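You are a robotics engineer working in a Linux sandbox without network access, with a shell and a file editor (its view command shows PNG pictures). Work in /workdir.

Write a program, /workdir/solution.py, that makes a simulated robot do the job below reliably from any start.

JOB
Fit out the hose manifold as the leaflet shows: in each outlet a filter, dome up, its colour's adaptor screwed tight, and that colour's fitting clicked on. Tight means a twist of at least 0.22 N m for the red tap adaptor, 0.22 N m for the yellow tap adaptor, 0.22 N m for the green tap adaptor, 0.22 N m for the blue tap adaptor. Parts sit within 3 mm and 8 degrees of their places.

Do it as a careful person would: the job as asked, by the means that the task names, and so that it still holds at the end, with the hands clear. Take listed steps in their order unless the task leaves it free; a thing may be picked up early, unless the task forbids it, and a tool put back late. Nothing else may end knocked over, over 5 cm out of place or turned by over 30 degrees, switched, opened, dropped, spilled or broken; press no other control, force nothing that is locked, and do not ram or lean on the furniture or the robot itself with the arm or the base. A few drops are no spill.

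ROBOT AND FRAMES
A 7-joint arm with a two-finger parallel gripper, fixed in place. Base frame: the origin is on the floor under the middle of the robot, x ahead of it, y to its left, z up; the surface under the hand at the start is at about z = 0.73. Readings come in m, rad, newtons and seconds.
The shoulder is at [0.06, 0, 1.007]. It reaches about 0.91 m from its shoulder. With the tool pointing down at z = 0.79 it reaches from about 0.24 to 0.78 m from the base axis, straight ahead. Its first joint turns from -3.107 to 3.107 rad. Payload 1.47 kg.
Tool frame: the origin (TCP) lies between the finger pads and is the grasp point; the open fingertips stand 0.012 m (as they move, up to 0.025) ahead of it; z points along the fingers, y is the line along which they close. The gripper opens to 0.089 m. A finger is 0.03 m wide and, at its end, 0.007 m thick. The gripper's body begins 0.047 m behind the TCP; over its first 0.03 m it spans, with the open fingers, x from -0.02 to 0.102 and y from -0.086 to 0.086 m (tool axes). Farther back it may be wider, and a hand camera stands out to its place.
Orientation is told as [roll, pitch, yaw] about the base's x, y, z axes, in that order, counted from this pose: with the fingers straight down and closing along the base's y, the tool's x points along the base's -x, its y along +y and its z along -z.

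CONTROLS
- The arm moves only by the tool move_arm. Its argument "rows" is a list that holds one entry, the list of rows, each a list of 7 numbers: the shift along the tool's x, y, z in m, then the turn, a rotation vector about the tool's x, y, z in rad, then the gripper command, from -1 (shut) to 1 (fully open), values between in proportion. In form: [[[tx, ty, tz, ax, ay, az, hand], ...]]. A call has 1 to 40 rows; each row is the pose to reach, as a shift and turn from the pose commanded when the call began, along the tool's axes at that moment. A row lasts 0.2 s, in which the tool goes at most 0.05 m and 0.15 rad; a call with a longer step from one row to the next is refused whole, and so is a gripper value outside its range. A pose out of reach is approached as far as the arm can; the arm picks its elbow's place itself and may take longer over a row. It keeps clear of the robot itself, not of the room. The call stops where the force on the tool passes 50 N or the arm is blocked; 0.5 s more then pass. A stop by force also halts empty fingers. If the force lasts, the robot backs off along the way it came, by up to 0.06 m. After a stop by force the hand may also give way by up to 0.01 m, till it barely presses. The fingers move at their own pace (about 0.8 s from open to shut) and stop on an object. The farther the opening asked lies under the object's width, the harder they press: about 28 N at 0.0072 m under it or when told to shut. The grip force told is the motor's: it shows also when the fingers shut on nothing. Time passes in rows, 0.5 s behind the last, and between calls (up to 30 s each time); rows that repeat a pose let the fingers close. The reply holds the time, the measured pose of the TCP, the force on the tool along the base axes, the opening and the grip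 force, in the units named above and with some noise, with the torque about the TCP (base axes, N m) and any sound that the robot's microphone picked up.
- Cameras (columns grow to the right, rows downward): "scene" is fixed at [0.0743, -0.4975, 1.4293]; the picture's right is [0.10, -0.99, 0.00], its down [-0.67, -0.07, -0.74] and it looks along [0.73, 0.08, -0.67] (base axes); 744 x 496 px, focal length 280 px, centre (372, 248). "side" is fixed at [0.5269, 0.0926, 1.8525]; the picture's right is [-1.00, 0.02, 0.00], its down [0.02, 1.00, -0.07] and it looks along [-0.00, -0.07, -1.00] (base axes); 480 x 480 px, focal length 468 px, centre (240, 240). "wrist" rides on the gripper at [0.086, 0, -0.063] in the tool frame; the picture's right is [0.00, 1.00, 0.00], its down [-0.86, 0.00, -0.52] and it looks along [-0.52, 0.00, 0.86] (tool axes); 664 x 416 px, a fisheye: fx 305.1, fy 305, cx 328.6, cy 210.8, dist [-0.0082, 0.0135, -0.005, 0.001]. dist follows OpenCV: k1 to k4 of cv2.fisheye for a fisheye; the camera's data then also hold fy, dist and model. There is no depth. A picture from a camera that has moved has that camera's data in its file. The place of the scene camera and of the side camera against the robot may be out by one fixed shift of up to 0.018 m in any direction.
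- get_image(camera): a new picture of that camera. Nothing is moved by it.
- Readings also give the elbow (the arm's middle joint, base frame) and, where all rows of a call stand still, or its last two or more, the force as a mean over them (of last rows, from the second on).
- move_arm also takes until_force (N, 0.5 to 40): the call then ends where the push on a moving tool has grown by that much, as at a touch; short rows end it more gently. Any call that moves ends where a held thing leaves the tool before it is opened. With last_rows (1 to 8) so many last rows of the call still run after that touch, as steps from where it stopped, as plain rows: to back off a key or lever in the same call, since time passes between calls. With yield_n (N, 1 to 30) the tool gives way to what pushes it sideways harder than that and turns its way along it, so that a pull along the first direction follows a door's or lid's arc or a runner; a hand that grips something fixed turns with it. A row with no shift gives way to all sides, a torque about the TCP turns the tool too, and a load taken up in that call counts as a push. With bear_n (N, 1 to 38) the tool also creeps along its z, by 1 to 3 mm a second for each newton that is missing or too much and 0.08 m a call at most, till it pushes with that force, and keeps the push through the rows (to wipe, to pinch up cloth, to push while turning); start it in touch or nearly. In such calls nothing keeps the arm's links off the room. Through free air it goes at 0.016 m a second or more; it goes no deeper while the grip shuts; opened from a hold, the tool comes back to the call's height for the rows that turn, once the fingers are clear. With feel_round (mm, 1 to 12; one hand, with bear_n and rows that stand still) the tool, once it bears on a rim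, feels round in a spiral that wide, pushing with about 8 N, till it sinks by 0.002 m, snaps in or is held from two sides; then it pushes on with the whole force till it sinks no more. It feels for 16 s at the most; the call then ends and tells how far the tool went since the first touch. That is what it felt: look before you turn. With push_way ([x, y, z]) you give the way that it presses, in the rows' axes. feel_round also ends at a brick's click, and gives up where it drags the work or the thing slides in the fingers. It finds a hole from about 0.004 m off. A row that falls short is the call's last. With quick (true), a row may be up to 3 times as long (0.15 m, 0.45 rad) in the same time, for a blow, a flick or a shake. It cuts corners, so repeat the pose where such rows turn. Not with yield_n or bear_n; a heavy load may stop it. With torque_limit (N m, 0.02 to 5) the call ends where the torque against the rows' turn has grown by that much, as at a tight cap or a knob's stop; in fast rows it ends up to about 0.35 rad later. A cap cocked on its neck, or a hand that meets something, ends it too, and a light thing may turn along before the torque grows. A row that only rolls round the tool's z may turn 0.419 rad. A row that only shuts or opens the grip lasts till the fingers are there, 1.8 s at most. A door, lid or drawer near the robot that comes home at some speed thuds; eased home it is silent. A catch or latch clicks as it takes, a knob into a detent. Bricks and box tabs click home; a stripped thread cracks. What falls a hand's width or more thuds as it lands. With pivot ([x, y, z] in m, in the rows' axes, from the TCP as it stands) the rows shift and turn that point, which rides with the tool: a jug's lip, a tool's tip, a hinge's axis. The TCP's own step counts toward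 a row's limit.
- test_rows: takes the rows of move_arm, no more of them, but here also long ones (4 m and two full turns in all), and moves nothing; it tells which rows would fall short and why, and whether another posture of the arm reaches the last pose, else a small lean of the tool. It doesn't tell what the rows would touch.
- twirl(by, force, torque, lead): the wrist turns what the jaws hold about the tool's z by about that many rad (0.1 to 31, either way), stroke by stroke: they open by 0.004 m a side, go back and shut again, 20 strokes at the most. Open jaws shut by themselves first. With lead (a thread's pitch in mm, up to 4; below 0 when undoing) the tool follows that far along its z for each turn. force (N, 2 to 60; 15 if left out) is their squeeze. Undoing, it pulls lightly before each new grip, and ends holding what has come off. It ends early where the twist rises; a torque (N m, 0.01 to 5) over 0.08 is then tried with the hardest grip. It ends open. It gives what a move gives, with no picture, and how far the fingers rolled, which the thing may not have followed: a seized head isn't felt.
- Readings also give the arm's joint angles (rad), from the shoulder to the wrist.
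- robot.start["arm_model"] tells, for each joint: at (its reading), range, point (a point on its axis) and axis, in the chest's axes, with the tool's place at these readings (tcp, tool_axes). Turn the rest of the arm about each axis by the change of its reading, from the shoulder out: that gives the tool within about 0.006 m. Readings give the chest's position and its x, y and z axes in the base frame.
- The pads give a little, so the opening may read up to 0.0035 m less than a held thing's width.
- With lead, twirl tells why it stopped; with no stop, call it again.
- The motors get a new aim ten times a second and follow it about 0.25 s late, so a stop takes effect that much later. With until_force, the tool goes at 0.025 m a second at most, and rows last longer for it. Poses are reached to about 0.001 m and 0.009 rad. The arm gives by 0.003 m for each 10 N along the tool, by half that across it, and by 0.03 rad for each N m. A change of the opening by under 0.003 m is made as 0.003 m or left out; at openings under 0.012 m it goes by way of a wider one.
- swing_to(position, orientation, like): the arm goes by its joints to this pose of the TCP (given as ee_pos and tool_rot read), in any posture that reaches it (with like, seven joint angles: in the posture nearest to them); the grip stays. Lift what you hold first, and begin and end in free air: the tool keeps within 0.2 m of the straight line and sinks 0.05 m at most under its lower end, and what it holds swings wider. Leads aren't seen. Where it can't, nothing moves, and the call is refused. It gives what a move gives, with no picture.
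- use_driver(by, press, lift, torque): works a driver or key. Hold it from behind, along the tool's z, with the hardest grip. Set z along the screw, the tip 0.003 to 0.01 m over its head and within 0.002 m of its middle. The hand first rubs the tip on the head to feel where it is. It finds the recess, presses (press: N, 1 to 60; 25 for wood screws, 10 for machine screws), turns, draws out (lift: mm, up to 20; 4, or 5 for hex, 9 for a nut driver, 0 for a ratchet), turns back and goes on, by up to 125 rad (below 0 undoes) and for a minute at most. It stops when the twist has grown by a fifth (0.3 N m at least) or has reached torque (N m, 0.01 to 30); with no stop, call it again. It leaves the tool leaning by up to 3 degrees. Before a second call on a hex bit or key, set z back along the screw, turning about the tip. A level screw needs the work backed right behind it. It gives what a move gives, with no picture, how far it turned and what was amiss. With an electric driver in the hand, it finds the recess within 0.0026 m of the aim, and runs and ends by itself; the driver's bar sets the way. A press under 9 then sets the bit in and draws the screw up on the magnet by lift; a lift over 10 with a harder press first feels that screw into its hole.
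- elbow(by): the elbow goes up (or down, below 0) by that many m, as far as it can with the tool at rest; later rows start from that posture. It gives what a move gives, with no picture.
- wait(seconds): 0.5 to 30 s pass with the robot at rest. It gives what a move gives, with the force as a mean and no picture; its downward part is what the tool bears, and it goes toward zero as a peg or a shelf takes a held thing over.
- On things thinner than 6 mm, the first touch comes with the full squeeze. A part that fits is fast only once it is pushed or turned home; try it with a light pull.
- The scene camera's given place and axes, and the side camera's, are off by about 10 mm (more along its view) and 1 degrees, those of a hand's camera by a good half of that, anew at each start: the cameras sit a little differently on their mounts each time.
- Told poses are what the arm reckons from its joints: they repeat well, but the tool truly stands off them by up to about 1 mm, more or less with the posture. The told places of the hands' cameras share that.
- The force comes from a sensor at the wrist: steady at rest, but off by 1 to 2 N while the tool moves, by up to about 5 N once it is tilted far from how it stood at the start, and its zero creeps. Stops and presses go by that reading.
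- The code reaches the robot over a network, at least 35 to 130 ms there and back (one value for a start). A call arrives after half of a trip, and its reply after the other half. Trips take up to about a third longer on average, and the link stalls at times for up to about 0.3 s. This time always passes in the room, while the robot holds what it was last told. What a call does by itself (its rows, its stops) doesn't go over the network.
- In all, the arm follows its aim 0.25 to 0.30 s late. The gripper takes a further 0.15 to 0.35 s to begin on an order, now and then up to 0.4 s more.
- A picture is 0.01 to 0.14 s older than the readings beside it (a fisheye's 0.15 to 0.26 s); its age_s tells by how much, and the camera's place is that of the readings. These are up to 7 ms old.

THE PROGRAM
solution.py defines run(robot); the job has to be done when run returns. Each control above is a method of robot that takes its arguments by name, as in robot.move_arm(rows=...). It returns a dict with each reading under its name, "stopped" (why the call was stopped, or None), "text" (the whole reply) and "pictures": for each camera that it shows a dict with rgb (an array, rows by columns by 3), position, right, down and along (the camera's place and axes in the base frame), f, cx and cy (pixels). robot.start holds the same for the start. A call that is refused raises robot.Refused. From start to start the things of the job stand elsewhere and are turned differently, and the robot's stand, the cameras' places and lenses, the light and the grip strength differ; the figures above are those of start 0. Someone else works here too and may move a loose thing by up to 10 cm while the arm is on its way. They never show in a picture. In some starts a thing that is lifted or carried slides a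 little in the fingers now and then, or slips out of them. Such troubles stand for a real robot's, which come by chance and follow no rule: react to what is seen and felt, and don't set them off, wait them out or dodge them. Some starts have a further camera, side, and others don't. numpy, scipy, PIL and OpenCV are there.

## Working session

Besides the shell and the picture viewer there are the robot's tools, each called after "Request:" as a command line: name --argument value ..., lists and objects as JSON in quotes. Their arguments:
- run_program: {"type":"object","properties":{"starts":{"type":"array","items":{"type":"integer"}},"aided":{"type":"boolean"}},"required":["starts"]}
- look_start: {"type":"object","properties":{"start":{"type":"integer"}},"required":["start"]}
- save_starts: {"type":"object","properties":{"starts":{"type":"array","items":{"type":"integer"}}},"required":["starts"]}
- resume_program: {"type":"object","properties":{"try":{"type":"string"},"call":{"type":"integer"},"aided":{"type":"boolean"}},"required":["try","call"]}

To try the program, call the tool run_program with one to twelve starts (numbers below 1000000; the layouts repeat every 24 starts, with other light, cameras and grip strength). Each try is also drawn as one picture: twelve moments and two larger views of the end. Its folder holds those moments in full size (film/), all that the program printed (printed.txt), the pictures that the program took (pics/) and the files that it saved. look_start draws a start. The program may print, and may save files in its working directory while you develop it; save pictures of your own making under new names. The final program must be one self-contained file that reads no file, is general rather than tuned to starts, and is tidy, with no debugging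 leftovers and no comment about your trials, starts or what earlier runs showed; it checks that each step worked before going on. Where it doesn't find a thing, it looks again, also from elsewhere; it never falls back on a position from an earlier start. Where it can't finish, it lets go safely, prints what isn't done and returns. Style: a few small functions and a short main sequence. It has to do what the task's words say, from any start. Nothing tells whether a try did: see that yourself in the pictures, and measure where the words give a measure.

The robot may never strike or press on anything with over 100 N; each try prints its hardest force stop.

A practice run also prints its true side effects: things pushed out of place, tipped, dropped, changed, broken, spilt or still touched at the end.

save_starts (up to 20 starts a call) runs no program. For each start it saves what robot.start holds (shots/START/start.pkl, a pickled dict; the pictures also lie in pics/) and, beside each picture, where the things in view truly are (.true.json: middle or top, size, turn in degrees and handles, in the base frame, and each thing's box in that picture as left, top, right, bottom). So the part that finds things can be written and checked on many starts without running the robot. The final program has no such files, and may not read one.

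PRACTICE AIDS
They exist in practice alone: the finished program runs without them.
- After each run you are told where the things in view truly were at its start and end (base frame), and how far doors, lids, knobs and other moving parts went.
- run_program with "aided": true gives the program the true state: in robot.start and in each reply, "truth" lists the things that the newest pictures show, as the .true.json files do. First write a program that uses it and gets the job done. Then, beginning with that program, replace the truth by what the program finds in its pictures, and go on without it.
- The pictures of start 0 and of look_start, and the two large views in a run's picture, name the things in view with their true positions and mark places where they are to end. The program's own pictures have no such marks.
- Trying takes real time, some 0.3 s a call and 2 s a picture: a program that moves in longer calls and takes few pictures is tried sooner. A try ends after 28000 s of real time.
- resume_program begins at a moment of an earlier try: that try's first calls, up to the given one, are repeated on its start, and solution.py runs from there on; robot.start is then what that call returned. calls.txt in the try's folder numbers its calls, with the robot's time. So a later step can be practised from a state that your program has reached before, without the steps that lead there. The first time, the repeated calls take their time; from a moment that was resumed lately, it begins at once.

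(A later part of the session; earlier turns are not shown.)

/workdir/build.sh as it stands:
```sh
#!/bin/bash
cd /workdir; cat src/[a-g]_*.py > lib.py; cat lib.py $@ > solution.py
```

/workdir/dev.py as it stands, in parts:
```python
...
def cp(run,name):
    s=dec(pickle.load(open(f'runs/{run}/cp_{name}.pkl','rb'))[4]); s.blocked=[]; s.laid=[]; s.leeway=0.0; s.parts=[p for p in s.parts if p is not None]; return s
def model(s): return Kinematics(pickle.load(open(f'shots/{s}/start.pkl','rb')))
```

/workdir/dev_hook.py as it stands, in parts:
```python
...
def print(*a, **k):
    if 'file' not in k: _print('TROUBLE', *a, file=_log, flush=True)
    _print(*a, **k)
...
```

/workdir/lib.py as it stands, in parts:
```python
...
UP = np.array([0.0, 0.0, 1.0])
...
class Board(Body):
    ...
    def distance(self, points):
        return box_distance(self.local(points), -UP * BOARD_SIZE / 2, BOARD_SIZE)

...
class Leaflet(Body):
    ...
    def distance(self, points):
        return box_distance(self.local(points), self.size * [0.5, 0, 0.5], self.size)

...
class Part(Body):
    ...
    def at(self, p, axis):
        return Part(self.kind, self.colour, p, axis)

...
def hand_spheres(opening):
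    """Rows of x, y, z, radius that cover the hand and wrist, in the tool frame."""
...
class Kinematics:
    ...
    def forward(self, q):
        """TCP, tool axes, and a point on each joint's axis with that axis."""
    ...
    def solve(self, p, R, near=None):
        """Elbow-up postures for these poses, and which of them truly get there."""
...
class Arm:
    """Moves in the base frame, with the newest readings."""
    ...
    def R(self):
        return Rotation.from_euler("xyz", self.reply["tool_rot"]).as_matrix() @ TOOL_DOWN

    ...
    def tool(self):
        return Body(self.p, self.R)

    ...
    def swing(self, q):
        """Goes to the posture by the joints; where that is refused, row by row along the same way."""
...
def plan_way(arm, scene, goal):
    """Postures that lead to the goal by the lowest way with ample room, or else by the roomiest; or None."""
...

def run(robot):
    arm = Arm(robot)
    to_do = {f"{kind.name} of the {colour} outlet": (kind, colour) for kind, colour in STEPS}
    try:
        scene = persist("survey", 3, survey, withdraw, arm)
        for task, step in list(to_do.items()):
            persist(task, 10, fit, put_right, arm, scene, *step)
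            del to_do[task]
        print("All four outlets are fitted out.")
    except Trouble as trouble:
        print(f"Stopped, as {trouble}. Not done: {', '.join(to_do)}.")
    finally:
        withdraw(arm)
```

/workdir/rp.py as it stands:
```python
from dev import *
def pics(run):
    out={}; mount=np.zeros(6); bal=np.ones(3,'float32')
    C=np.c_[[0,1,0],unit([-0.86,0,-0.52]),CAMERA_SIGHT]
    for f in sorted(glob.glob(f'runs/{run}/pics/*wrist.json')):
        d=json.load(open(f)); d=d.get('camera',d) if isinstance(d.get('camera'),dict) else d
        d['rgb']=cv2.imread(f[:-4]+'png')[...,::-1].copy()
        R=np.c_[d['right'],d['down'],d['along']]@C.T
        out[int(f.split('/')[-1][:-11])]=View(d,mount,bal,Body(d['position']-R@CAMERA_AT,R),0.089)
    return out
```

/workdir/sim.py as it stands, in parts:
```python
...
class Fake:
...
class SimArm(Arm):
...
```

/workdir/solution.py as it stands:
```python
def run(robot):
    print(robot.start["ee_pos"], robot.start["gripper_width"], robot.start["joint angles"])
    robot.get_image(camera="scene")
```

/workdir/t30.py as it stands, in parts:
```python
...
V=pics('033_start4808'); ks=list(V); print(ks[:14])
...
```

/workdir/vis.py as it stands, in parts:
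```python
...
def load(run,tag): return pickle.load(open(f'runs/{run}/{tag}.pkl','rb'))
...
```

Request:
resume_program --try "033_start4808" --call 433

```text
start 4808: the program ran to its end; ended at 1151 s after 1 calls; force stops 0; side effects: none; picture: runs/034_start4808/film.png
truly, at the start (base frame, m): hose manifold middle [0.503, 0.197, 0.771], turned -92.0 degrees; filter washer middle [0.516, 0.482, 0.749], turned 18.0 degrees; filter washer middle [0.571, 0.105, 0.749], turned 77.0 degrees; filter washer middle [0.497, 0.395, 0.749], turned -8.0 degrees; filter washer middle [0.687, 0.053, 0.749], turned 26.0 degrees; red tap adaptor middle [0.521, -0.026, 0.76], turned -143.0 degrees; red hose coupler middle [0.645, 0.241, 0.758], turned 162.0 degrees; yellow tap adaptor middle [0.701, 0.209, 0.76], turned -158.0 degrees; yellow drip reducer middle [0.697, -0.15, 0.758], turned 141.0 degrees; green tap adaptor middle [0.491, -0.089, 0.76], turned -109.0 degrees; green end stop middle [0.645, 0.446, 0.758], turned 14.0 degrees; blue tap adaptor middle [0.73, 0.446, 0.76], turned 129.0 degrees; blue hose coupler middle [0.696, 0.127, 0.758], turned 41.0 degrees
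truly, at the end (base frame, m): hose manifold middle [0.501, 0.197, 0.771], turned -92.0 degrees; filter washer middle [0.497, 0.09, 0.795], turned 155.0 degrees; filter washer middle [0.504, 0.299, 0.795], turned -116.0 degrees; filter washer middle [0.501, 0.229, 0.795], turned 99.0 degrees; filter washer middle [0.498, 0.16, 0.795], turned -161.0 degrees; red tap adaptor middle [0.505, 0.299, 0.814], turned -107.0 degrees; red hose coupler middle [0.653, 0.234, 0.767], turned 127.0 degrees; yellow tap adaptor middle [0.502, 0.229, 0.814], turned 40.0 degrees; yellow drip reducer middle [0.697, -0.15, 0.758], turned 141.0 degrees; green tap adaptor middle [0.499, 0.16, 0.814], turned 119.0 degrees; green end stop middle [0.645, 0.445, 0.758], turned 14.0 degrees; blue tap adaptor middle [0.496, 0.09, 0.814], turned -106.0 degrees; blue hose coupler middle [0.696, 0.127, 0.758], turned 42.0 degrees; hose manifold board middle [0.572, 0.193, 0.736], turned -92.0 degrees; hose manifold leaflet middle [0.914, 0.177, 0.863], turned -84.0 degrees
[0.6446, 0.2479, 0.831] 0.0888 [0.824, 0.958, -0.136, 1.299, -1.004, 1.398, 2.238]
```

```bash
cd /workdir && cat >> t30.py <<'E'
import sim
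start=pickle.load(open('shots/8/start.pkl','rb')); arm=sim.SimArm(sim.Fake(start)); arm.notes=[]; arm.count=0
q0=np.array([0.824, 0.958, -0.136, 1.299, -1.004, 1.398, 2.238]); arm.swing(q0); print('pose',arm.p,arm.R[:,2])
s=cp('031_start104','8'); print(s.manifold.p,[(str(p),p.p) for p in s.parts])
for p in s.parts:
    if p.colour=='red': s.parts[s.parts.index(p)]=p.at([.653,.234,.767],UP)
goal=arm.model.solve(V[485].tool.p,V[485].tool.R)[0][0]
stops=plan_way(arm,s,goal); print(np.array(stops))
for a,b in zip([q0,*stops],stops):
    q=np.linspace(a,b,9); P,R=arm.model.forward(q)[:2]; S=hand_spheres(.089)
    d=s.manifold.distance(S[:,:3]@R.swapaxes(-1,-2)+P[:,None])-S[:,3]
    print(P[:,2],d.min(1),d.argmin(1))
pickle.dump(stops,open('stops.pkl','wb'))
E
python3 t30.py | tail -12
```

```text
502 [(np.float64(0.2), array([ 0.7,  0.9, -0. ])), (np.float64(0.79), array([-10.7,   3.6,   0.4]))] tool [0.5043 0.3001 0.8918] [-0.0001  0.0011 -1.    ]
505 [(np.float64(0.24), array([ 0.5,  1.1, -0. ])), (np.float64(0.76), array([-10.8,   3.7,   0.4]))] tool [0.5041 0.3001 0.8929] [-0.      0.0015 -1.    ]
510 [(np.float64(0.34), array([-0.3,  0.2, -0. ])), (np.float64(0.65), array([-10.9,   3.2,   0. ]))] tool [0.612  0.3133 0.8329] [ 0.0004  0.0005 -1.    ]
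519 [(np.float64(0.32), array([ 0.3,  1.3, -0. ])), (np.float64(0.76), array([-10.9,   3.8,   0.1]))] tool [0.4706 0.1835 0.9465] [ 0.4471  0.1739 -0.8774]
pose [0.644 0.248 0.831] [ 0.453 -0.785 -0.424]
[0.503 0.195 0.742] [('green end stop', array([0.646, 0.446, 0.758])), ('blue coupler', array([0.697, 0.127, 0.757])), ('red coupler', array([0.647, 0.242, 0.757])), ('yellow reducer', array([ 0.699, -0.149,  0.758]))]
[[ 0.824  0.769 -0.098  1.45  -1.031  1.445  2.223]
 [ 0.247  0.184  0.036  2.127  0.742  0.459 -0.748]
 [ 0.205  0.369  0.104  2.049  0.851  0.36  -0.876]]
[0.831 0.839 0.846 0.854 0.861 0.869 0.876 0.884 0.891] [0.029 0.031 0.032 0.035 0.038 0.042 0.047 0.048 0.051] [37 37 36 36 36 36 41 41 41]
[0.891 0.856 0.835 0.828 0.833 0.849 0.871 0.895 0.917] [0.051 0.031 0.028 0.021 0.02  0.018 0.039 0.071 0.092] [41 41  4  1  1 47 47 47 47]
[0.917 0.91  0.903 0.895 0.888 0.88  0.873 0.865 0.857] [0.092 0.088 0.085 0.083 0.08  0.079 0.078 0.075 0.068] [47 47 47 47 47 47 47 84 84]
```

```bash
cd /workdir && python3 - <<'E'
import pickle
st=[list(map(float,q)) for q in pickle.load(open('stops.pkl','rb'))]
open('exp14.py','w').write(f'''
def run(robot):
    np.set_printoptions(precision=3, suppress=True)
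    arm=Arm(robot)
    for q in np.array({st}):
        t=arm.reply["t"]; arm.swing(q); print(q, arm.q, arm.reply["t"]-t, arm.reply["text"][-150:].replace("\\n"," | "))
        r=robot.get_image(camera="scene"); print([(x["centre"]) for x in r["truth"] if x["name"]=="hose manifold"])
''')
E
./build.sh exp14.py
```

```text
(no output)
```

Request:
resume_program --try "033_start4808" --call 433 --aided true

```text
start 4808: the program ran to its end; ended at 1158 s after 6 calls; force stops 0; side effects: none; picture: runs/035_start4808/film.png
truly, at the start (base frame, m): hose manifold middle [0.503, 0.197, 0.771], turned -92.0 degrees; filter washer middle [0.516, 0.482, 0.749], turned 18.0 degrees; filter washer middle [0.571, 0.105, 0.749], turned 77.0 degrees; filter washer middle [0.497, 0.395, 0.749], turned -8.0 degrees; filter washer middle [0.687, 0.053, 0.749], turned 26.0 degrees; red tap adaptor middle [0.521, -0.026, 0.76], turned -143.0 degrees; red hose coupler middle [0.645, 0.241, 0.758], turned 162.0 degrees; yellow tap adaptor middle [0.701, 0.209, 0.76], turned -158.0 degrees; yellow drip reducer middle [0.697, -0.15, 0.758], turned 141.0 degrees; green tap adaptor middle [0.491, -0.089, 0.76], turned -109.0 degrees; green end stop middle [0.645, 0.446, 0.758], turned 14.0 degrees; blue tap adaptor middle [0.73, 0.446, 0.76], turned 129.0 degrees; blue hose coupler middle [0.696, 0.127, 0.758], turned 41.0 degrees
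truly, at the end (base frame, m): hose manifold middle [0.501, 0.197, 0.771], turned -92.0 degrees; red tap adaptor middle [0.505, 0.299, 0.814], turned -107.0 degrees; red hose coupler middle [0.653, 0.234, 0.767], turned 127.0 degrees; yellow tap adaptor middle [0.502, 0.229, 0.814], turned 40.0 degrees; yellow drip reducer middle [0.697, -0.15, 0.758], turned 141.0 degrees; green tap adaptor middle [0.499, 0.16, 0.814], turned 119.0 degrees; green end stop middle [0.645, 0.445, 0.758], turned 14.0 degrees; blue tap adaptor middle [0.496, 0.09, 0.814], turned -106.0 degrees; blue hose coupler middle [0.696, 0.127, 0.758], turned 42.0 degrees; hose manifold board middle [0.572, 0.193, 0.736], turned -92.0 degrees; hose manifold leaflet middle [0.914, 0.177, 0.863], turned -84.0 degrees
[ 0.824  0.769 -0.098  1.45  -1.031  1.445  2.223] [ 0.824  0.764 -0.098  1.457 -1.033  1.44   2.224] 1.0 -1.033, 1.44, 2.224] | elbow: [0.2271, 0.1729, 1.182] | chest position: [-0.0, 0.0, 1.007] | chest axes: [[1.0, 0.0, 0.0], [0.0, 1.0, 0.0], [0.0, 0.0, 1.0]]
[[0.501, 0.197, 0.771]]
[ 0.247  0.184  0.036  2.127  0.742  0.459 -0.748] [ 0.197  0.183  0.089  2.131  0.724  0.45  -0.735] 4.2999999999999545 .724, 0.45, -0.735] | elbow: [0.1621, 0.0251, 1.2859] | chest position: [-0.0, 0.0, 1.007] | chest axes: [[1.0, 0.0, 0.0], [0.0, 1.0, 0.0], [0.0, 0.0, 1.0]]
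[[0.501, 0.197, 0.771]]
[ 0.205  0.369  0.104  2.049  0.851  0.36  -0.876] [ 0.173  0.37   0.138  2.051  0.826  0.351 -0.857] 1.099999999999909  0.826, 0.351, -0.857] | elbow: [0.211, 0.034, 1.261] | chest position: [-0.0, 0.0, 1.007] | chest axes: [[1.0, 0.0, 0.0], [0.0, 1.0, 0.0], [0.0, 0.0, 1.0]]
[[0.501, 0.197, 0.771]]
```

```bash
cd /workdir && cat > solution.py <<'E'
def run(robot):
    print(robot.start["ee_pos"], robot.start["ft_force"], robot.start["joint angles"], robot.start["stopped"])
    print([x["centre"] for x in robot.get_image(camera="scene")["truth"] if x["name"] == "hose manifold"])
E
```

```text
(no output)
```

Request:
resume_program --try "033_start4808" --call 435 --aided true

```text
start 4808: the program ran to its end; ended at 1157 s after 1 calls; force stops 0; side effects: none; picture: runs/036_start4808/film.png
truly, at the start (base frame, m): hose manifold middle [0.503, 0.197, 0.771], turned -92.0 degrees; filter washer middle [0.516, 0.482, 0.749], turned 18.0 degrees; filter washer middle [0.571, 0.105, 0.749], turned 77.0 degrees; filter washer middle [0.497, 0.395, 0.749], turned -8.0 degrees; filter washer middle [0.687, 0.053, 0.749], turned 26.0 degrees; red tap adaptor middle [0.521, -0.026, 0.76], turned -143.0 degrees; red hose coupler middle [0.645, 0.241, 0.758], turned 162.0 degrees; yellow tap adaptor middle [0.701, 0.209, 0.76], turned -158.0 degrees; yellow drip reducer middle [0.697, -0.15, 0.758], turned 141.0 degrees; green tap adaptor middle [0.491, -0.089, 0.76], turned -109.0 degrees; green end stop middle [0.645, 0.446, 0.758], turned 14.0 degrees; blue tap adaptor middle [0.73, 0.446, 0.76], turned 129.0 degrees; blue hose coupler middle [0.696, 0.127, 0.758], turned 41.0 degrees
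truly, at the end (base frame, m): hose manifold middle [0.501, 0.197, 0.771], turned -92.0 degrees; red tap adaptor middle [0.505, 0.299, 0.814], turned -107.0 degrees; red hose coupler middle [0.653, 0.234, 0.767], turned 127.0 degrees; yellow tap adaptor middle [0.502, 0.229, 0.814], turned 40.0 degrees; yellow drip reducer middle [0.697, -0.15, 0.758], turned 141.0 degrees; green tap adaptor middle [0.499, 0.16, 0.814], turned 119.0 degrees; green end stop middle [0.645, 0.445, 0.758], turned 14.0 degrees; blue tap adaptor middle [0.496, 0.09, 0.814], turned -106.0 degrees; blue hose coupler middle [0.696, 0.127, 0.758], turned 42.0 degrees; hose manifold board middle [0.572, 0.193, 0.736], turned -92.0 degrees; hose manifold leaflet middle [0.914, 0.177, 0.863], turned -84.0 degrees
[0.6064, 0.1885, 0.917] [0.3, 0.1, -0.7] [0.22, 0.182, 0.065, 2.133, 0.733, 0.454, -0.742] None
[[0.501, 0.197, 0.771]]
```

```bash
cd /workdir && ./build.sh && wc -l solution.py && diff solution.py final_033.py && echo same; cat build.sh; cat src/e_job.py
```

```text
1660 solution.py
same
#!/bin/bash
cd /workdir; cat src/[a-g]_*.py > lib.py; cat lib.py $@ > solution.py
# ---------------------------------------------------------------- getting about and looking

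def travel(arm, scene, goal):
    """Swings to the posture, keeping clear of everything."""
    scene.goal, stops = arm.model.pose(goal), plan_way(arm, scene, goal)
    if stops is None:
        raise Trouble("there is no free way")
    for stop in stops:
        expect_free(arm.swing(stop))


def expect_free(stopped):
    if stopped:
        raise Trouble(f"a move was stopped: {stopped}")


def views_of(arm, scene, place, distance, stances, count, apart=0.0):
    """Pictures of the place from the first few stances (heading, lean, roll) that are free and differ enough."""
    R = np.array([tool_axes(*stance) for stance in stances])
    sights = R @ CAMERA_SIGHT
    p = place - distance * sights - R @ CAMERA_AT
    q, usable = arm.model.solve(p, R)
    usable &= scene.hand_room(p, R, FULL_OPENING, held=arm.held, headroom=0.04) > 0.008
    usable &= scene.clearance(*arm.model.arm_spheres(q)) > 0.008
    views = []
    while usable.any() and len(views) < count:
        k = usable.argmax()
        if arm.held is None and arm.asked < FULL_OPENING:
            arm.grip(FULL_OPENING)
        usable[k] = False
        if plan_way(arm, scene, q[k]) is not None:
            travel(arm, scene, q[k])
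            views.append(arm.look())
            usable &= angle_between(sights, sights[k]) >= apart
    return views


def first_sight(arm):
    """The scene as it looks from high over the table, before the camera is calibrated."""
    views = []
    for heading, x, y in ((-0.5, 0.52, -0.05), (0.5, 0.52, 0.15), (0.3, 0.4, 0.25), (-0.3, 0.4, -0.1), (0, 0.42, 0.05)):
        R = tool_axes(heading, 0.6 if x > 0.5 else 0.35)
        expect_free(arm.swing(arm.model.solve([x, y, 1.17] - R @ CAMERA_AT, R)[0][0]))
        views.append(arm.look())
        board = find_board(views, TABLE_Z + BOARD_SIZE[2]) if len(views) > 1 else None
        if board is not None:
            balance_colours(views, board)
            manifold = find_manifold(views, board.p[2])
            if manifold is not None:
                return Scene(board, manifold, far_side(board), board.p[1] + np.array([-0.55, 0.55])), views
    raise Trouble("the board and the manifold were not found")


def calibrate(arm, scene):
    """Finds the camera's true mount from pictures of the manifold taken from all round."""
    ring = [(0, 0.4, 0), (0, 0, 0), (1.57, 0.2, 0.2), (2.4, 0.45, 0.2), (3.14, 0.6, 0), (-2.4, 0.45, -0.2), (-1.57, 0.2, -0.2)]
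    sightings = []
    for turn, distance in ((0.0, 0.22), (0.5, 0.25), (-0.5, 0.28)):
        stances = np.array(ring) + [bearing(-scene.manifold.R[:, 1]) + turn, 0, 0]
        views = views_of(arm, scene, scene.manifold.world([0, -0.015, 0.04]), distance, stances, len(ring))
        sightings += [(view, seen) for view in views for seen in [sight_manifold(scene.manifold, view)] if seen]
        if len(sightings) >= 5:
            manifold, misfit = solve_mount(sightings, scene.board.p[2])
            if misfit < 0.6:
                scene.manifold = manifold
                return
            sightings = []
    raise Trouble("the hand camera could not be calibrated")


def sweep(arm, scene, shift=0.0):
    """Pictures of the whole board and the table round it."""
    views = []
    for dx, dy, lean in [(0.03, dy, 0.62) for dy in (-0.33, -0.11, 0.11, 0.33)] + [(-0.15, dy, 0.45) for dy in (0.28, 0, -0.28)]:
        stances = [(shift * 4 + turn, lean, 0) for turn in (0, 0.4, -0.4)]
        views += views_of(arm, scene, scene.board.p + [dx, dy + shift, 0], 0.35, stances, 1)
    return views


def survey(arm):
    """Calibrates the hand camera and finds everything on the table."""
    arm.mount[:], arm.balance[:] = 0, 1
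    scene, first_views = first_sight(arm)
    calibrate(arm, scene)
    views = sweep(arm, scene)
    scene.board = find_board(first_views + views, scene.board.p[2]) or scene.board
    balance_colours(views, scene.board)
    scene.leaflet, scene.ends = find_leaflet(views, scene.board), find_table_ends(first_views + views, scene.board)
    scene.parts = find_parts(scene, views)
    return scene


def inspect(arm, scene, part):
    """Looks closely at the part and corrects the scene; gives what is really there, or None."""
    stances = [(bearing(part.p) + turn, lean, roll) for turn in (0, 0.6, -0.6, 1.3, -1.3)
               for lean, roll in ((0.5, 0.28), (0.5, -0.28), (0.15, 0), (0.8, 0.25), (0.8, -0.25), (0.5, 0))]
    views = views_of(arm, scene, part.p, 0.19, stances, 2, 0.4) or views_of(arm, scene, part.p, 0.28, stances, 2, 0.4)
    scene.parts.remove(part)
    if not views:
        return None
    score, seen = recognise(scene, views, part.colour, part.p, 14)
    if score < 0.5:
        return None
    scene.parts = [seen] + [other for other in scene.parts if np.linalg.norm(other.p - seen.p) > 0.02]
    return seen


def steepest(views, place):
    """The two pictures that show the place most nearly from above."""
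    around = place + circle(0.03, 0.0, 6)[0]
    return sorted(views, key=lambda view: -view.shows(around, 0.006).mean() * unit(view.eye.p - place)[2])[:2]


def find_parts(scene, views):
    """All loose parts that the pictures show, the clearest first."""
    xs, ys = np.arange(0.24, 0.98, 0.003), np.arange(scene.ends[0] + 0.04, scene.ends[1] - 0.04, 0.003)
    spots = colour_spots(views, xs, ys, scene.board.p[2] + 0.008, [scene.manifold, scene.leaflet])
    found = [recognise(scene, steepest(views, place), colour, place, 5) for colour, place in spots]
    parts = []
    for score, part in sorted(found, key=lambda item: -item[0]):
        if score > 0.35 and all(np.linalg.norm(part.p - other.p) > 0.02 for other in parts):
            parts.append(part)
    return parts


def locate(arm, scene, kind, colour):
    """A loose part of that kind, freshly seen from close by; the table is searched again if need be."""
    for shift in (None, 0.0, 0.08, -0.08):
        if shift is not None:
            scene.parts = find_parts(scene, sweep(arm, scene, shift))
        for part in sorted(scene.parts, key=lambda part: (part.kind is not kind, np.linalg.norm(part.p[:2]))):
            if part.colour == colour and part in scene.parts:
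                seen = inspect(arm, scene, part)
                if seen is not None and seen.kind is kind:
                    return seen
    raise Trouble(f"the {Part(kind, colour, UP, UP)} was not found")


def track_manifold(scene, views):
    """Corrects the manifold's place by these pictures; tells whether they show it there."""
    old = scene.manifold
    seen = Manifold(old.p, old.R, old.fitted)
    found = refine(seen, views, [0.003, 0.003, 0.0005, 0.002, 0.002, 0.02], reaches=(6, 4, 2, 2)) > 0.5
    scene.manifold = seen if found else old
    return found


def relocate_manifold(arm, scene):
    for distance in (0.3, 0.38):
        stances = [(bearing(scene.manifold.p) + turn, lean, 0) for turn, lean in ((0, 0.5), (1.2, 0.3), (-1.2, 0.3), (0, 0.2))]
        views = views_of(arm, scene, scene.manifold.p, distance, stances, 3)
        guesses = [guess for guess in (scene.manifold, find_manifold(views, scene.board.p[2])) if guess is not None]
        for shift, guess in product(np.vstack([np.zeros(3), circle(0.008, 0, 6)[0]]), guesses):
            seen = Manifold([*(guess.p + shift)[:2], scene.board.p[2]], yawed(bearing(guess.R[:, 0])), scene.manifold.fitted)
            if views and refine(seen, views, [0.005, 0.005, 0.002, 0.01, 0.01, 0.03], reaches=(8, 5, 3, 2, 2)) > 0.52:
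                scene.manifold = seen
                return
    raise Trouble("the manifold was not found again")


# ---------------------------------------------------------------- handling

def lower(arm, p, R, slow=0.007):
    """Lines up over the pose and goes down till something is touched; tells how far above the pose that was."""
    expect_free(arm.move(np.r_[p[:2], arm.p[2]], R, step=0.012))
    if not arm.move(p + slow * UP, step=0.005, until_force=5):
        arm.move(p - 0.006 * UP, step=0.001, until_force=3)
    return arm.p[2] - p[2]


def squeeze(arm, width):
    """Grips a thing that wide, a small one more lightly."""
    arm.grip(width - (0.0057 if width < 0.028 else 0.012))
    return arm.gripping


def close_on(arm, width):
    if not squeeze(arm, width) or abs(arm.opening - width + 0.0005) > max(0.0035, 0.1 * width):
        raise Trouble(f"the fingers stopped at {arm.opening:.4f} instead of {width:.4f}")


def pick(arm, scene, part, grasp):
    travel(arm, scene, grasp.q)
    arm.grip(grasp.opening)
    view, seen = arm.look(), part.at(part.p, part.axis)
    share = refine(seen, [view], [0.002, 0.002, 1e-6, 1e-3, 1e-3, 0.03], reaches=(5, 3, 2))
    if share < 0.47 or likeness(seen, [view], [scene.manifold]) < 0.25:
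        raise Trouble(f"the {part} has moved")
    p = grasp.p + seen.p - part.p
    expect_free(arm.move(p + 0.04 * grasp.way, grasp.R))
    if arm.move(p, grasp.R, step=0.005, until_force=6):
        raise Trouble(f"the hand met something on its way down to the {part}")
    close_on(arm, grasp.width)
    held = seen.seen_from(arm.tool)
    arm.held = held.at(held.p * [1, 0, 1], held.axis * [1, 0, 1]) if abs(held.axis[1]) < 0.7 else held
    scene.parts.remove(part)
    expect_free(arm.move(arm.p + HOVER * grasp.way, step=0.015))


def sight_held(arm, view):
    """Corrects where the held part sits in the fingers; tells whether it has slid or turned in them."""
    if not arm.gripping:
        raise Trouble(f"the {arm.held} was lost")
    if arm.held.kind is FILTER:
        return False
    expected, pinch = arm.held.carried_by(view.tool), view.tool.R[:, 1]
    axes = np.c_[unit(np.cross(pinch, UP)), pinch, unit(UP - pinch * pinch[2])]
    pivot = expected.foot + expected.axis * np.mean(expected.kind.grip[:2])

    def rated(part, play):
        share = refine(part, [view], [0.005 * play, 0.001, 0.002, 0.01, play, 0.01], axes, reaches=(7, 4, 2, 2))
        return share + likeness(part, [view], []), part

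    score, part = rated(expected.at(expected.p, expected.axis), 0.005)
    trials = [expected.at(pivot + rot(turn * pinch) @ (expected.p - pivot) - slide * UP, rot(turn * pinch) @ expected.axis)
              for slide, turn in grid([0, 0.004, 0.008], np.linspace(-0.75, 0.75, 7))]
    other_score, other = max((rated(trial, 0.2) for trial in trials), key=lambda result: result[0])
    across = np.linalg.norm(np.cross(other.p - part.p, unit(part.p - view.eye.p)))
    if other_score > score + 0.12 and (across > 0.0015 or angle_between(other.axis, part.axis) > 0.1):
        part = other
    arm.held = part.seen_from(view.tool)
    return np.linalg.norm(part.p - expected.p) > 0.003 or angle_between(part.axis, expected.axis) > 0.08


def let_go(arm, opening):
    arm.grip(opening)
    arm.held = None
    expect_free(arm.move(arm.p + HOVER * UP, step=0.015))


def put_down(arm, scene, landing):
    travel(arm, scene, landing.q)
    sight_held(arm, arm.look())
    opening = arm.opening + 0.021
    R = turn_onto(landing.R @ arm.held.axis, landing.part.axis) @ landing.R
    p = landing.part.p - R @ arm.held.p
    if scene.hand_room(p, R, opening) < -0.003:
        R, p = landing.R, landing.part.p - landing.R @ arm.held.p
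    lower(arm, p, R)
    scene.parts.insert(0, arm.held.carried_by(arm.tool))
    scene.laid.append(landing.part)
    let_go(arm, opening)


def relay(arm, scene, part):
    """Moves the part to a free spot, upright if that can be done in one go; or else a neighbour that hems it in."""
    near = [other for other in scene.parts if np.linalg.norm(other.p - part.p) < 0.12]
    for other in sorted(near, key=lambda other: np.linalg.norm(other.p - part.p)):
        seen = other if other is part else other in scene.parts and inspect(arm, scene, other)
        plan = seen and plan_move(scene, arm.model, seen)
        if plan:
            grasp, landing = plan
            pick(arm, scene, seen, grasp)
            return put_down(arm, scene, landing)
    scene.blocked, scene.leeway = [], min(scene.leeway + 0.0015, 0.003)
    raise Trouble(f"no way to take the {part}")


def fetch(arm, scene, kind, colour):
    """Takes up a part of that kind from straight above."""
    for _ in range(6):
        part = locate(arm, scene, kind, colour)
        grasp = top_grasp(scene, arm.model, part)
        if grasp is not None:
            return pick(arm, scene, part, grasp)
        relay(arm, scene, part)
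    raise Trouble(f"the {part} would not stand up")


def slide_manifold(arm, scene, target):
    manifold = scene.manifold
    along = bearing(manifold.R[:, 0])
    turn = rotvec(target.R @ yawed(along).T)[2]
    heading = min((along, along + np.pi), key=lambda h: -np.cos(h + turn / 2 - bearing(manifold.p)))
    R, middle = tool_axes(heading), UP * (0.024 + fingertip(BAR_WIDTH))
    arm.grip(BAR_WIDTH + 0.025)
    travel(arm, scene, arm.model.solve(manifold.world(middle) + HOVER * UP, R)[0][0])
    if not track_manifold(scene, [arm.look()]):
        raise Trouble("the manifold has moved")
    expect_free(arm.move(scene.manifold.world(middle), R, step=0.005, until_force=8))
    close_on(arm, BAR_WIDTH)
    stopped = arm.move(target.world(middle), yawed(turn) @ R, step=0.006, turn=0.04)
    scene.manifold = Manifold(arm.p - middle, yawed(rotvec(arm.R @ R.T)[2] + along), manifold.fitted)
    let_go(arm, BAR_WIDTH + 0.025)
    expect_free(stopped)
    relocate_manifold(arm, scene)


def steady_manifold(arm, scene):
    """Slides the manifold wholly onto the board, where pressing on it won't tip it."""
    for _ in range(6):
        target, in_the_way = plan_slide(scene)
        if target is None:
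            return
        if in_the_way:
            scene.reserved = [target]
            part = inspect(arm, scene, in_the_way[0])
            if part is not None:
                relay(arm, scene, part)
            scene.reserved = []
        else:
            slide_manifold(arm, scene, target)
    raise Trouble("the manifold would not go onto the board")


def recover(arm, scene):
    """Empties and frees the hand after a step went wrong."""
    scene.reserved = []
    clear = np.r_[arm.p[:2], max(arm.p[2], scene.board.p[2] + 0.15)]
    if arm.held is None or not arm.gripping or arm.move(clear, step=0.005, until_force=10):
        arm.held = None
        arm.grip(min(FULL_OPENING, arm.opening + 0.012))
        arm.move(clear, step=0.005, until_force=10)
    else:
        sight_held(arm, arm.look())
        put_down(arm, scene, plan_landing(scene, arm.model, arm.held, arm.tool, arm.opening))
    relocate_manifold(arm, scene)
```

```bash
cd /workdir && cat src/d_plan.py; cat ed.py
```

```text
# ---------------------------------------------------------------- planning

HOVER = 0.06
Grasp = namedtuple("Grasp", "p R way q width opening")
Landing = namedtuple("Landing", "part R q")


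class Scene:
    """Where everything is thought to be."""

    def __init__(self, board, manifold, leaflet, ends):
        self.board, self.manifold, self.leaflet, self.ends = board, manifold, leaflet, ends
        self.parts = []
        self.reserved = []  # bodies in whose room nothing may be put down
        self.goal = None  # the hover pose that the hand last set out for
        self.blocked = []  # hover poses at which something went wrong
        self.leeway = 0.0  # how much of the safety margin may be used up, once no way was found without
        self.laid = []  # parts as they were put down during the present step
        self.unchecked = None  # the part last put in, until it is known to sit well

    def floor(self, points):
        return self.board.p[2] - BOARD_SIZE[2] * (self.board.inset(points) < 0.002)

    def ground_distance(self, points):
        return np.minimum(points[..., 2] - self.board.p[2] + BOARD_SIZE[2], self.board.distance(points))

    def gap(self, part):
        """By how much the part floats over the ground or sinks into it."""
        points = part.hulls()[0]
        return abs(np.min(points[:, 2] - self.floor(points)))

    def clearance(self, points, radii, skip=None, headroom=0.002):
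        """The room, up to 0.03, that each set of spheres has beyond a small safety margin."""
        radii = np.broadcast_to(radii, points.shape[:-1])
        y = points[..., 1]
        room = np.min([self.ground_distance(points) - headroom, self.leaflet.distance(points) - 0.006,
                       y - self.ends[0] - 0.02, self.ends[1] - y - 0.02], 0) - radii
        for body in [self.manifold, *(part for part in self.parts if part is not skip)]:
            extent = 0.06 if isinstance(body, Part) else 0.22
            near = np.linalg.norm(points - body.p, axis=-1) < extent + radii
            room[near] = np.minimum(room[near], body.distance(points[near]) - radii[near] - 0.003)
        return np.minimum(room.min(-1), 0.03)

    def hand_room(self, p, R, opening, skip=None, held=None, headroom=0.002):
        spheres = hand_spheres(opening)
        if held is not None:
            spheres = np.vstack([spheres, np.c_[held.hulls()[0][::3], np.zeros(8 * len(held.kind.profile))]])
        return self.clearance(spheres[:, :3] @ R.swapaxes(-1, -2) + p[..., None, :], spheres[:, 3], skip, headroom)

    def spots(self, part):
        """Level, free places within easy reach where the part could be put down."""
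        points = grid(self.board.p[0] + np.arange(-0.24, 0.1, 0.04), self.board.p[1] + np.arange(-0.36, 0.37, 0.04), [0])
        points[:, 2] = self.floor(points)
        free = np.abs(self.board.inset(points)) > 0.035
        free &= np.abs(np.hypot(points[:, 0], points[:, 1]) - 0.54) < 0.16
        for body in [self.manifold, *self.reserved, *(other for other in self.parts if other is not part)]:
            free &= body.distance(points + 0.015 * UP) > 0.06
        return points[free]


def plan_way(arm, scene, goal):
    """Postures that lead to the goal by the lowest way with ample room, or else by the roomiest; or None."""
    ends = np.array([arm.q, goal])
    p, R = arm.model.forward(ends)[:2]
    best, most = None, 0.002
    for inward, height in [(0, 0), *product((0.4, 0), (0.03, 0.06, 0.1, 0.15, 0.22))]:
        raised = arm.model.solve(p + height * (UP - inward * unit(p * [1, 1, 0])), R, near=ends)[0] if height else []
        stops = [*raised, goal]
        q = np.vstack([np.linspace(a, b, 40) for a, b in zip([arm.q, *stops], stops)])
        room = scene.hand_room(*arm.model.forward(q)[:2], arm.opening, held=arm.held, headroom=0.04)
        room = np.minimum(room, scene.clearance(*arm.model.arm_spheres(q)))
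        if room.min() > min(0.015, room[0], room[-1]) - 0.002:
            return stops
        if room.min() > most:
            best, most = stops, room.min()
    return best


def workable(scene, model, p, R, way, opening, skip=None, rise=HOVER):
    """For hand poses that are approached along `way`: hover postures, and a cost that is infinite if they won't do."""
    room = np.min([scene.hand_room(p + back * way, R, opening, skip) for back in (0, rise / 3, rise)], 0)
    hover = p + rise * way
    for pose in scene.blocked:
        room[(np.linalg.norm(hover - pose.p, axis=1) < 0.02) & (np.linalg.norm(rotvec(pose.R.T @ R), axis=1) < 0.3)] = -1
    q, cost = np.zeros((len(p), 7)), np.full(len(p), np.inf)
    free = np.flatnonzero(room > -scene.leeway)
    if len(free):
        low, there = model.solve(p[free], R[free])
        q[free], above = model.solve(hover[free], R[free])
        good = there & above & (np.abs(q[free] - low).max(1) < 0.6)
        good &= scene.clearance(*model.arm_spheres(low), skip) > -scene.leeway
        strain = np.maximum(0, 0.9 - low[:, 3]) + 0.3 * np.maximum(0, np.abs(low[:, 6]) - 2.3) + np.maximum(0, -1.1 - low[:, 5])
        cost[free] = np.where(good, strain + 60 * np.maximum(0, 0.005 - room[free]), np.inf)
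    return q, cost


def grip_width(kind):
    return 2 * kind.grip[2]


def pad_cover(spots, span):
    """How well (0 to 2) a pad holds each line of contact that is `span` long; its points count from the fingertip."""
    inside = -outside_by(np.abs(spots[..., ::2] - [0, -PAD_LENGTH / 2]) - [PAD_HALF_WIDTH, PAD_LENGTH / 2 - 0.0015])
    return np.minimum((inside > 0).mean(1) * max(1, span / 0.016), 1) + np.clip(inside.max(1) / 0.008, 0, 1)


def grasps_on(scene, model, part, stances, line, width, opening):
    """Costs and grasps that cover a line of contact, for hand axes and how far above its foot the pads must stay."""
    spots = grid(np.linspace(-0.014, 0.014, 15), [0], np.r_[-20:-8:2, -8:7] / 1000)
    tips = grid([-PAD_HALF_WIDTH, PAD_HALF_WIDTH], np.array([-1, 1]) * (opening / 2 + 0.007), [fingertip(opening - 0.008)])
    pad = grid([-PAD_HALF_WIDTH, PAD_HALF_WIDTH], [0], fingertip(width) - np.array([0, PAD_LENGTH]))
    found = []
    for R, above_foot in stances:
        p = line.mean(0) - (spots + UP * fingertip(width)) @ R.T
        score = pad_cover(spots[:, None] + (line - line.mean(0)) @ R, np.linalg.norm(line[-1] - line[0])) - 10 * np.abs(spots[:, 0])
        score *= ((p[:, None] + pad @ R.T - part.foot) @ part.axis).min(1) > above_foot
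        score *= scene.ground_distance(p[:, None] + tips @ R.T).min(1) > (0.003 if opening > width + 0.01 else 0.0022)
        if score.max() > 0.9:
            found.append((p[score.argmax()], R, 2 - score.max() + 1.5 * abs(R[2, 1]) + 0.5 * (1 + R[2, 2])))
    if not found:
        return []
    p, R, cost = map(np.array, zip(*found))
    way = unit(UP - R[:, :, 1] * R[:, 2:, 1] - 0.6 * R[:, :, 2])
    q, strain = workable(scene, model, p, R, way, opening, part)
    return [(cost[i] + strain[i], Grasp(p[i], R[i], way[i], q[i], width, opening)) for i in np.flatnonzero(np.isfinite(strain))]


def side_grasps(scene, model, part, spare):
    """Grasps across the part's grip; a filter that has fallen over is taken by its ring."""
    by_dome = part.kind is FILTER and part.axis[2] > 0.3
    low, high, radius = part.kind.sections[0][:3] if part.kind is FILTER and not by_dome else part.kind.grip[:3]
    upper = unit(UP - part.axis * part.axis[2] + 1e-6 * part.R[:, 0])
    across = rot(np.outer(np.radians(np.arange(0, 360, 10)), part.axis)) @ np.cross(upper, part.axis)
    stances = []
    for slant, y in product(np.radians(np.r_[-165:-70:15, -70:71:5, 75:166:15]), across[np.abs(across[:, 2]) < 0.55]):
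        along = np.array([np.sin(slant), 0, -np.cos(slant)])
        R = np.c_[part.axis, y, np.cross(part.axis, y)] @ np.array([along, [0, 1, 0], np.cross(along, [0, 1, 0])])
        if R[2, 2] < -0.3:
            stances.append((R, 0.004 if by_dome or abs(slant) < 1.3 and high > 0.004 else -1))
    line = part.foot + np.outer(np.linspace(low, high, 12), part.axis)
    return grasps_on(scene, model, part, stances, line, 2 * radius, 2 * radius + spare + 0.005 * by_dome)


def end_grasps(scene, model, part, spare):
    """Grasps from end to end of a lying part."""
    if abs(part.axis[2]) > 0.6:
        return []
    points = part.hulls()[0]
    along = points @ unit(part.axis * [1, 1, 0])
    ends = [points[np.abs(along - extreme) < 0.002].mean(0) for extreme in (along.min(), along.max())]
    stances = [(tool_axes(bearing(part.axis) + turn, lean), -1) for turn, lean in grid([-np.pi / 2, np.pi / 2], np.arange(-0.6, 1.1, 0.15))]
    return grasps_on(scene, model, part, stances, np.mean(ends, 0)[None], np.ptp(along), np.ptp(along) + spare)


def top_grasp(scene, model, part):
    """A grasp straight down an upright part, as is needed to fit it, or None."""
    if part.axis[2] < np.cos(0.15):
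        return None
    width = grip_width(part.kind)
    turns = np.radians(np.arange(-180, 180, 15))
    R = tool_axes(bearing(part.p) + turns)
    p = np.tile(part.foot + UP * (part.kind.tips + fingertip(width)), (len(R), 1))
    q, cost = workable(scene, model, p, R, UP, width + 0.02, part)
    best = np.argmin(cost + 0.1 * np.abs(turns))
    return Grasp(p[best], R[best], UP, q[best], width, width + 0.02) if np.isfinite(cost[best]) else None


def can_stand_up(scene, model, part, spots, headings):
    """Whether the part could be stood up if it lay at these spots with its foot toward these headings."""
    cost = 0.0
    for lean, height in ((0.96, 0.03), (-0.61, 0.036)):
        R = tool_axes(headings, lean)
        cost = cost + workable(scene, model, spots + UP * height, R, UP, 0.05, part)[1]
    return cost


def landing_lean(along, tilt):
    """The hand's lean at which a part, with its axis that way in the hand, is tilted that far from upright."""
    slant = np.arctan2(along[0], -along[2])
    return slant - np.sign(slant) * tilt if abs(along[1]) < 0.7 else 0.0


def best_landing(scene, model, part, hand, width, tilt):
    """The best way to put the part down from a hand at this pose, with its axis that far from upright."""
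    middle, along, opening = (part.p - hand.p) @ hand.R, part.axis @ hand.R, width + 0.021
    by_ring = part.kind is FILTER and width > grip_width(FILTER) + 0.005
    drop = 3 * scene.leeway if tilt > 1 else 0.01 * by_ring
    spots = scene.spots(part)
    if not len(spots):
        return None
    index, headings = grid(np.arange(len(spots)), np.radians(np.arange(-180, 180, 30))).T
    spots = spots[index.astype(int)]
    R = tool_axes(headings, landing_lean(along, tilt))
    axes = R @ along
    places = spots + UP * (part.depth(axes[0]) + drop)
    p = places - R @ middle
    cost = 1.5 * np.linalg.norm(spots - part.p, axis=1) + 1.5 * np.linalg.norm(spots - scene.manifold.p, axis=1)
    cost += 0.1 * np.linalg.norm(rotvec(R @ hand.R.T), axis=1)
    for earlier in scene.laid:
        cost += (np.linalg.norm(places - earlier.p, axis=1) < 0.05) * (abs(earlier.axis[2] - axes[0, 2]) < 0.3)
    free = np.flatnonzero(scene.hand_room(p, R, opening, part) > 0)
    order = free[np.argsort(cost[free])]
    for batch in np.split(order, range(150, len(order), 150)) if len(order) else []:
        q, strain = workable(scene, model, p[batch], R[batch], UP, opening, part)
        if axes[0, 2] < 0.3:
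            strain += can_stand_up(scene, model, part, spots[batch], np.arctan2(-axes[batch, 1], -axes[batch, 0]))
        best = np.argmin(cost[batch] + strain)
        if np.isfinite(strain[best]):
            i = batch[best]
            return Landing(part.at(places[i], axes[i]), R[i], q[best])
    return None


def plan_move(scene, model, part):
    """A grasp and a landing that leave the part upright in easy reach, or else lying ready for that; or None."""
    tilts = (0.0, 0.35, 0.7, 2.1) if part.kind is FILTER else (0.0, np.pi / 2)
    for spare, grasps in product((0.013, 0.007), (side_grasps, end_grasps)):
        options = sorted(grasps(scene, model, part, spare), key=lambda option: option[0])
        for worst, tilt in product((1.6, np.inf), tilts):
            tried = set()
            for cost, grasp in options:
                lean = round(landing_lean(part.axis @ grasp.R, tilt), 2)
                if cost < worst and -0.65 < lean < 1.15 and lean not in tried and len(tried) < 6:
                    tried.add(lean)
                    landing = best_landing(scene, model, part, grasp, grasp.width, tilt)
                    if landing is not None:
                        return grasp, landing
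    return None


def plan_landing(scene, model, held, hand, width):
    """Some way to put down the held part, upright if possible."""
    for tilt in (0.0, np.pi / 2, 0.3, 2.1, 0.7, 1.2, 2.6):
        landing = best_landing(scene, model, held.carried_by(hand), hand, width, tilt)
        if landing is not None:
            return landing
    raise Trouble(f"nowhere to put the {held}")


def plan_slide(scene):
    """The nearest pose with all outlets over the board (None if they are), and the parts in the way there."""
    manifold = scene.manifold
    yaw, ends = bearing(manifold.R[:, 0]), grid([OUTLET_X["red"], OUTLET_X["blue"]], [0], [0])
    if scene.board.inset(manifold.world(ends)).min() > 0.012 and np.hypot(*manifold.world(ends).T[:2]).max() < 0.72:
        return None, []
    moves = grid(np.linspace(-0.04, 0.16, 21), np.linspace(-0.14, 0.14, 15), np.radians(np.linspace(-90, 90, 25)))
    outlets = ends @ yawed(yaw + moves[:, 2]).swapaxes(1, 2) + (manifold.p + moves * [1, 1, 0])[:, None]
    inset, reach = scene.board.inset(outlets).min(1), np.linalg.norm(outlets[..., :2], axis=2).max(1)
    cost = np.linalg.norm(moves * [1, 1, 0.12], axis=1) + 2 * np.maximum(0, 0.04 - inset) + 2 * np.maximum(0, reach - 0.66)
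    moves, cost = (value[(inset > 0.022) & (reach < 0.71)] for value in (moves, cost))
    places = np.array([part.p for part in scene.parts]).reshape(-1, 3)
    radii = np.array([0.014 if part.kind is FILTER else 0.03 for part in scene.parts])
    room = np.ones((len(moves), len(places)))
    for share in np.linspace(0, 1, 9):
        offsets = (places - (manifold.p + share * moves * [1, 1, 0])[:, None]) @ yawed(yaw + share * moves[:, 2])
        gap = outside_by(np.abs(offsets[..., :2]) - PLATE_SIZE[:2] / 2) - radii
        allowed = np.minimum(gap - 0.002, 0.008) if share == 0 else allowed
        room = np.minimum(room, gap - allowed)
    best = np.argmin(cost + np.sum(room < 0, 1) + np.sum(np.maximum(0, 0.025 - gap), 1))
    target = Manifold([*(manifold.p[:2] + moves[best, :2]), scene.board.p[2]], yawed(yaw + moves[best, 2]))
    return target, [part for part, left in zip(scene.parts, room[best]) if left < 0]


def sub(f,a,b,n=1):
    s=open(f).read(); assert a in s,(f,a); open(f,'w').write(s.replace(a,b) if n==0 else s.replace(a,b,n))
def between(f,a,b,new):
    s=open(f).read(); i=s.index(a); j=s.index(b,i) if b else len(s); open(f,'w').write(s[:i]+new+s[j:])
def add(f,new): open(f,'a').write(new)
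A,B,C,D,E,F='src/a_shapes.py','src/b_arm.py','src/c_vision.py','src/d_plan.py','src/e_job.py','src/f_fit.py'
```

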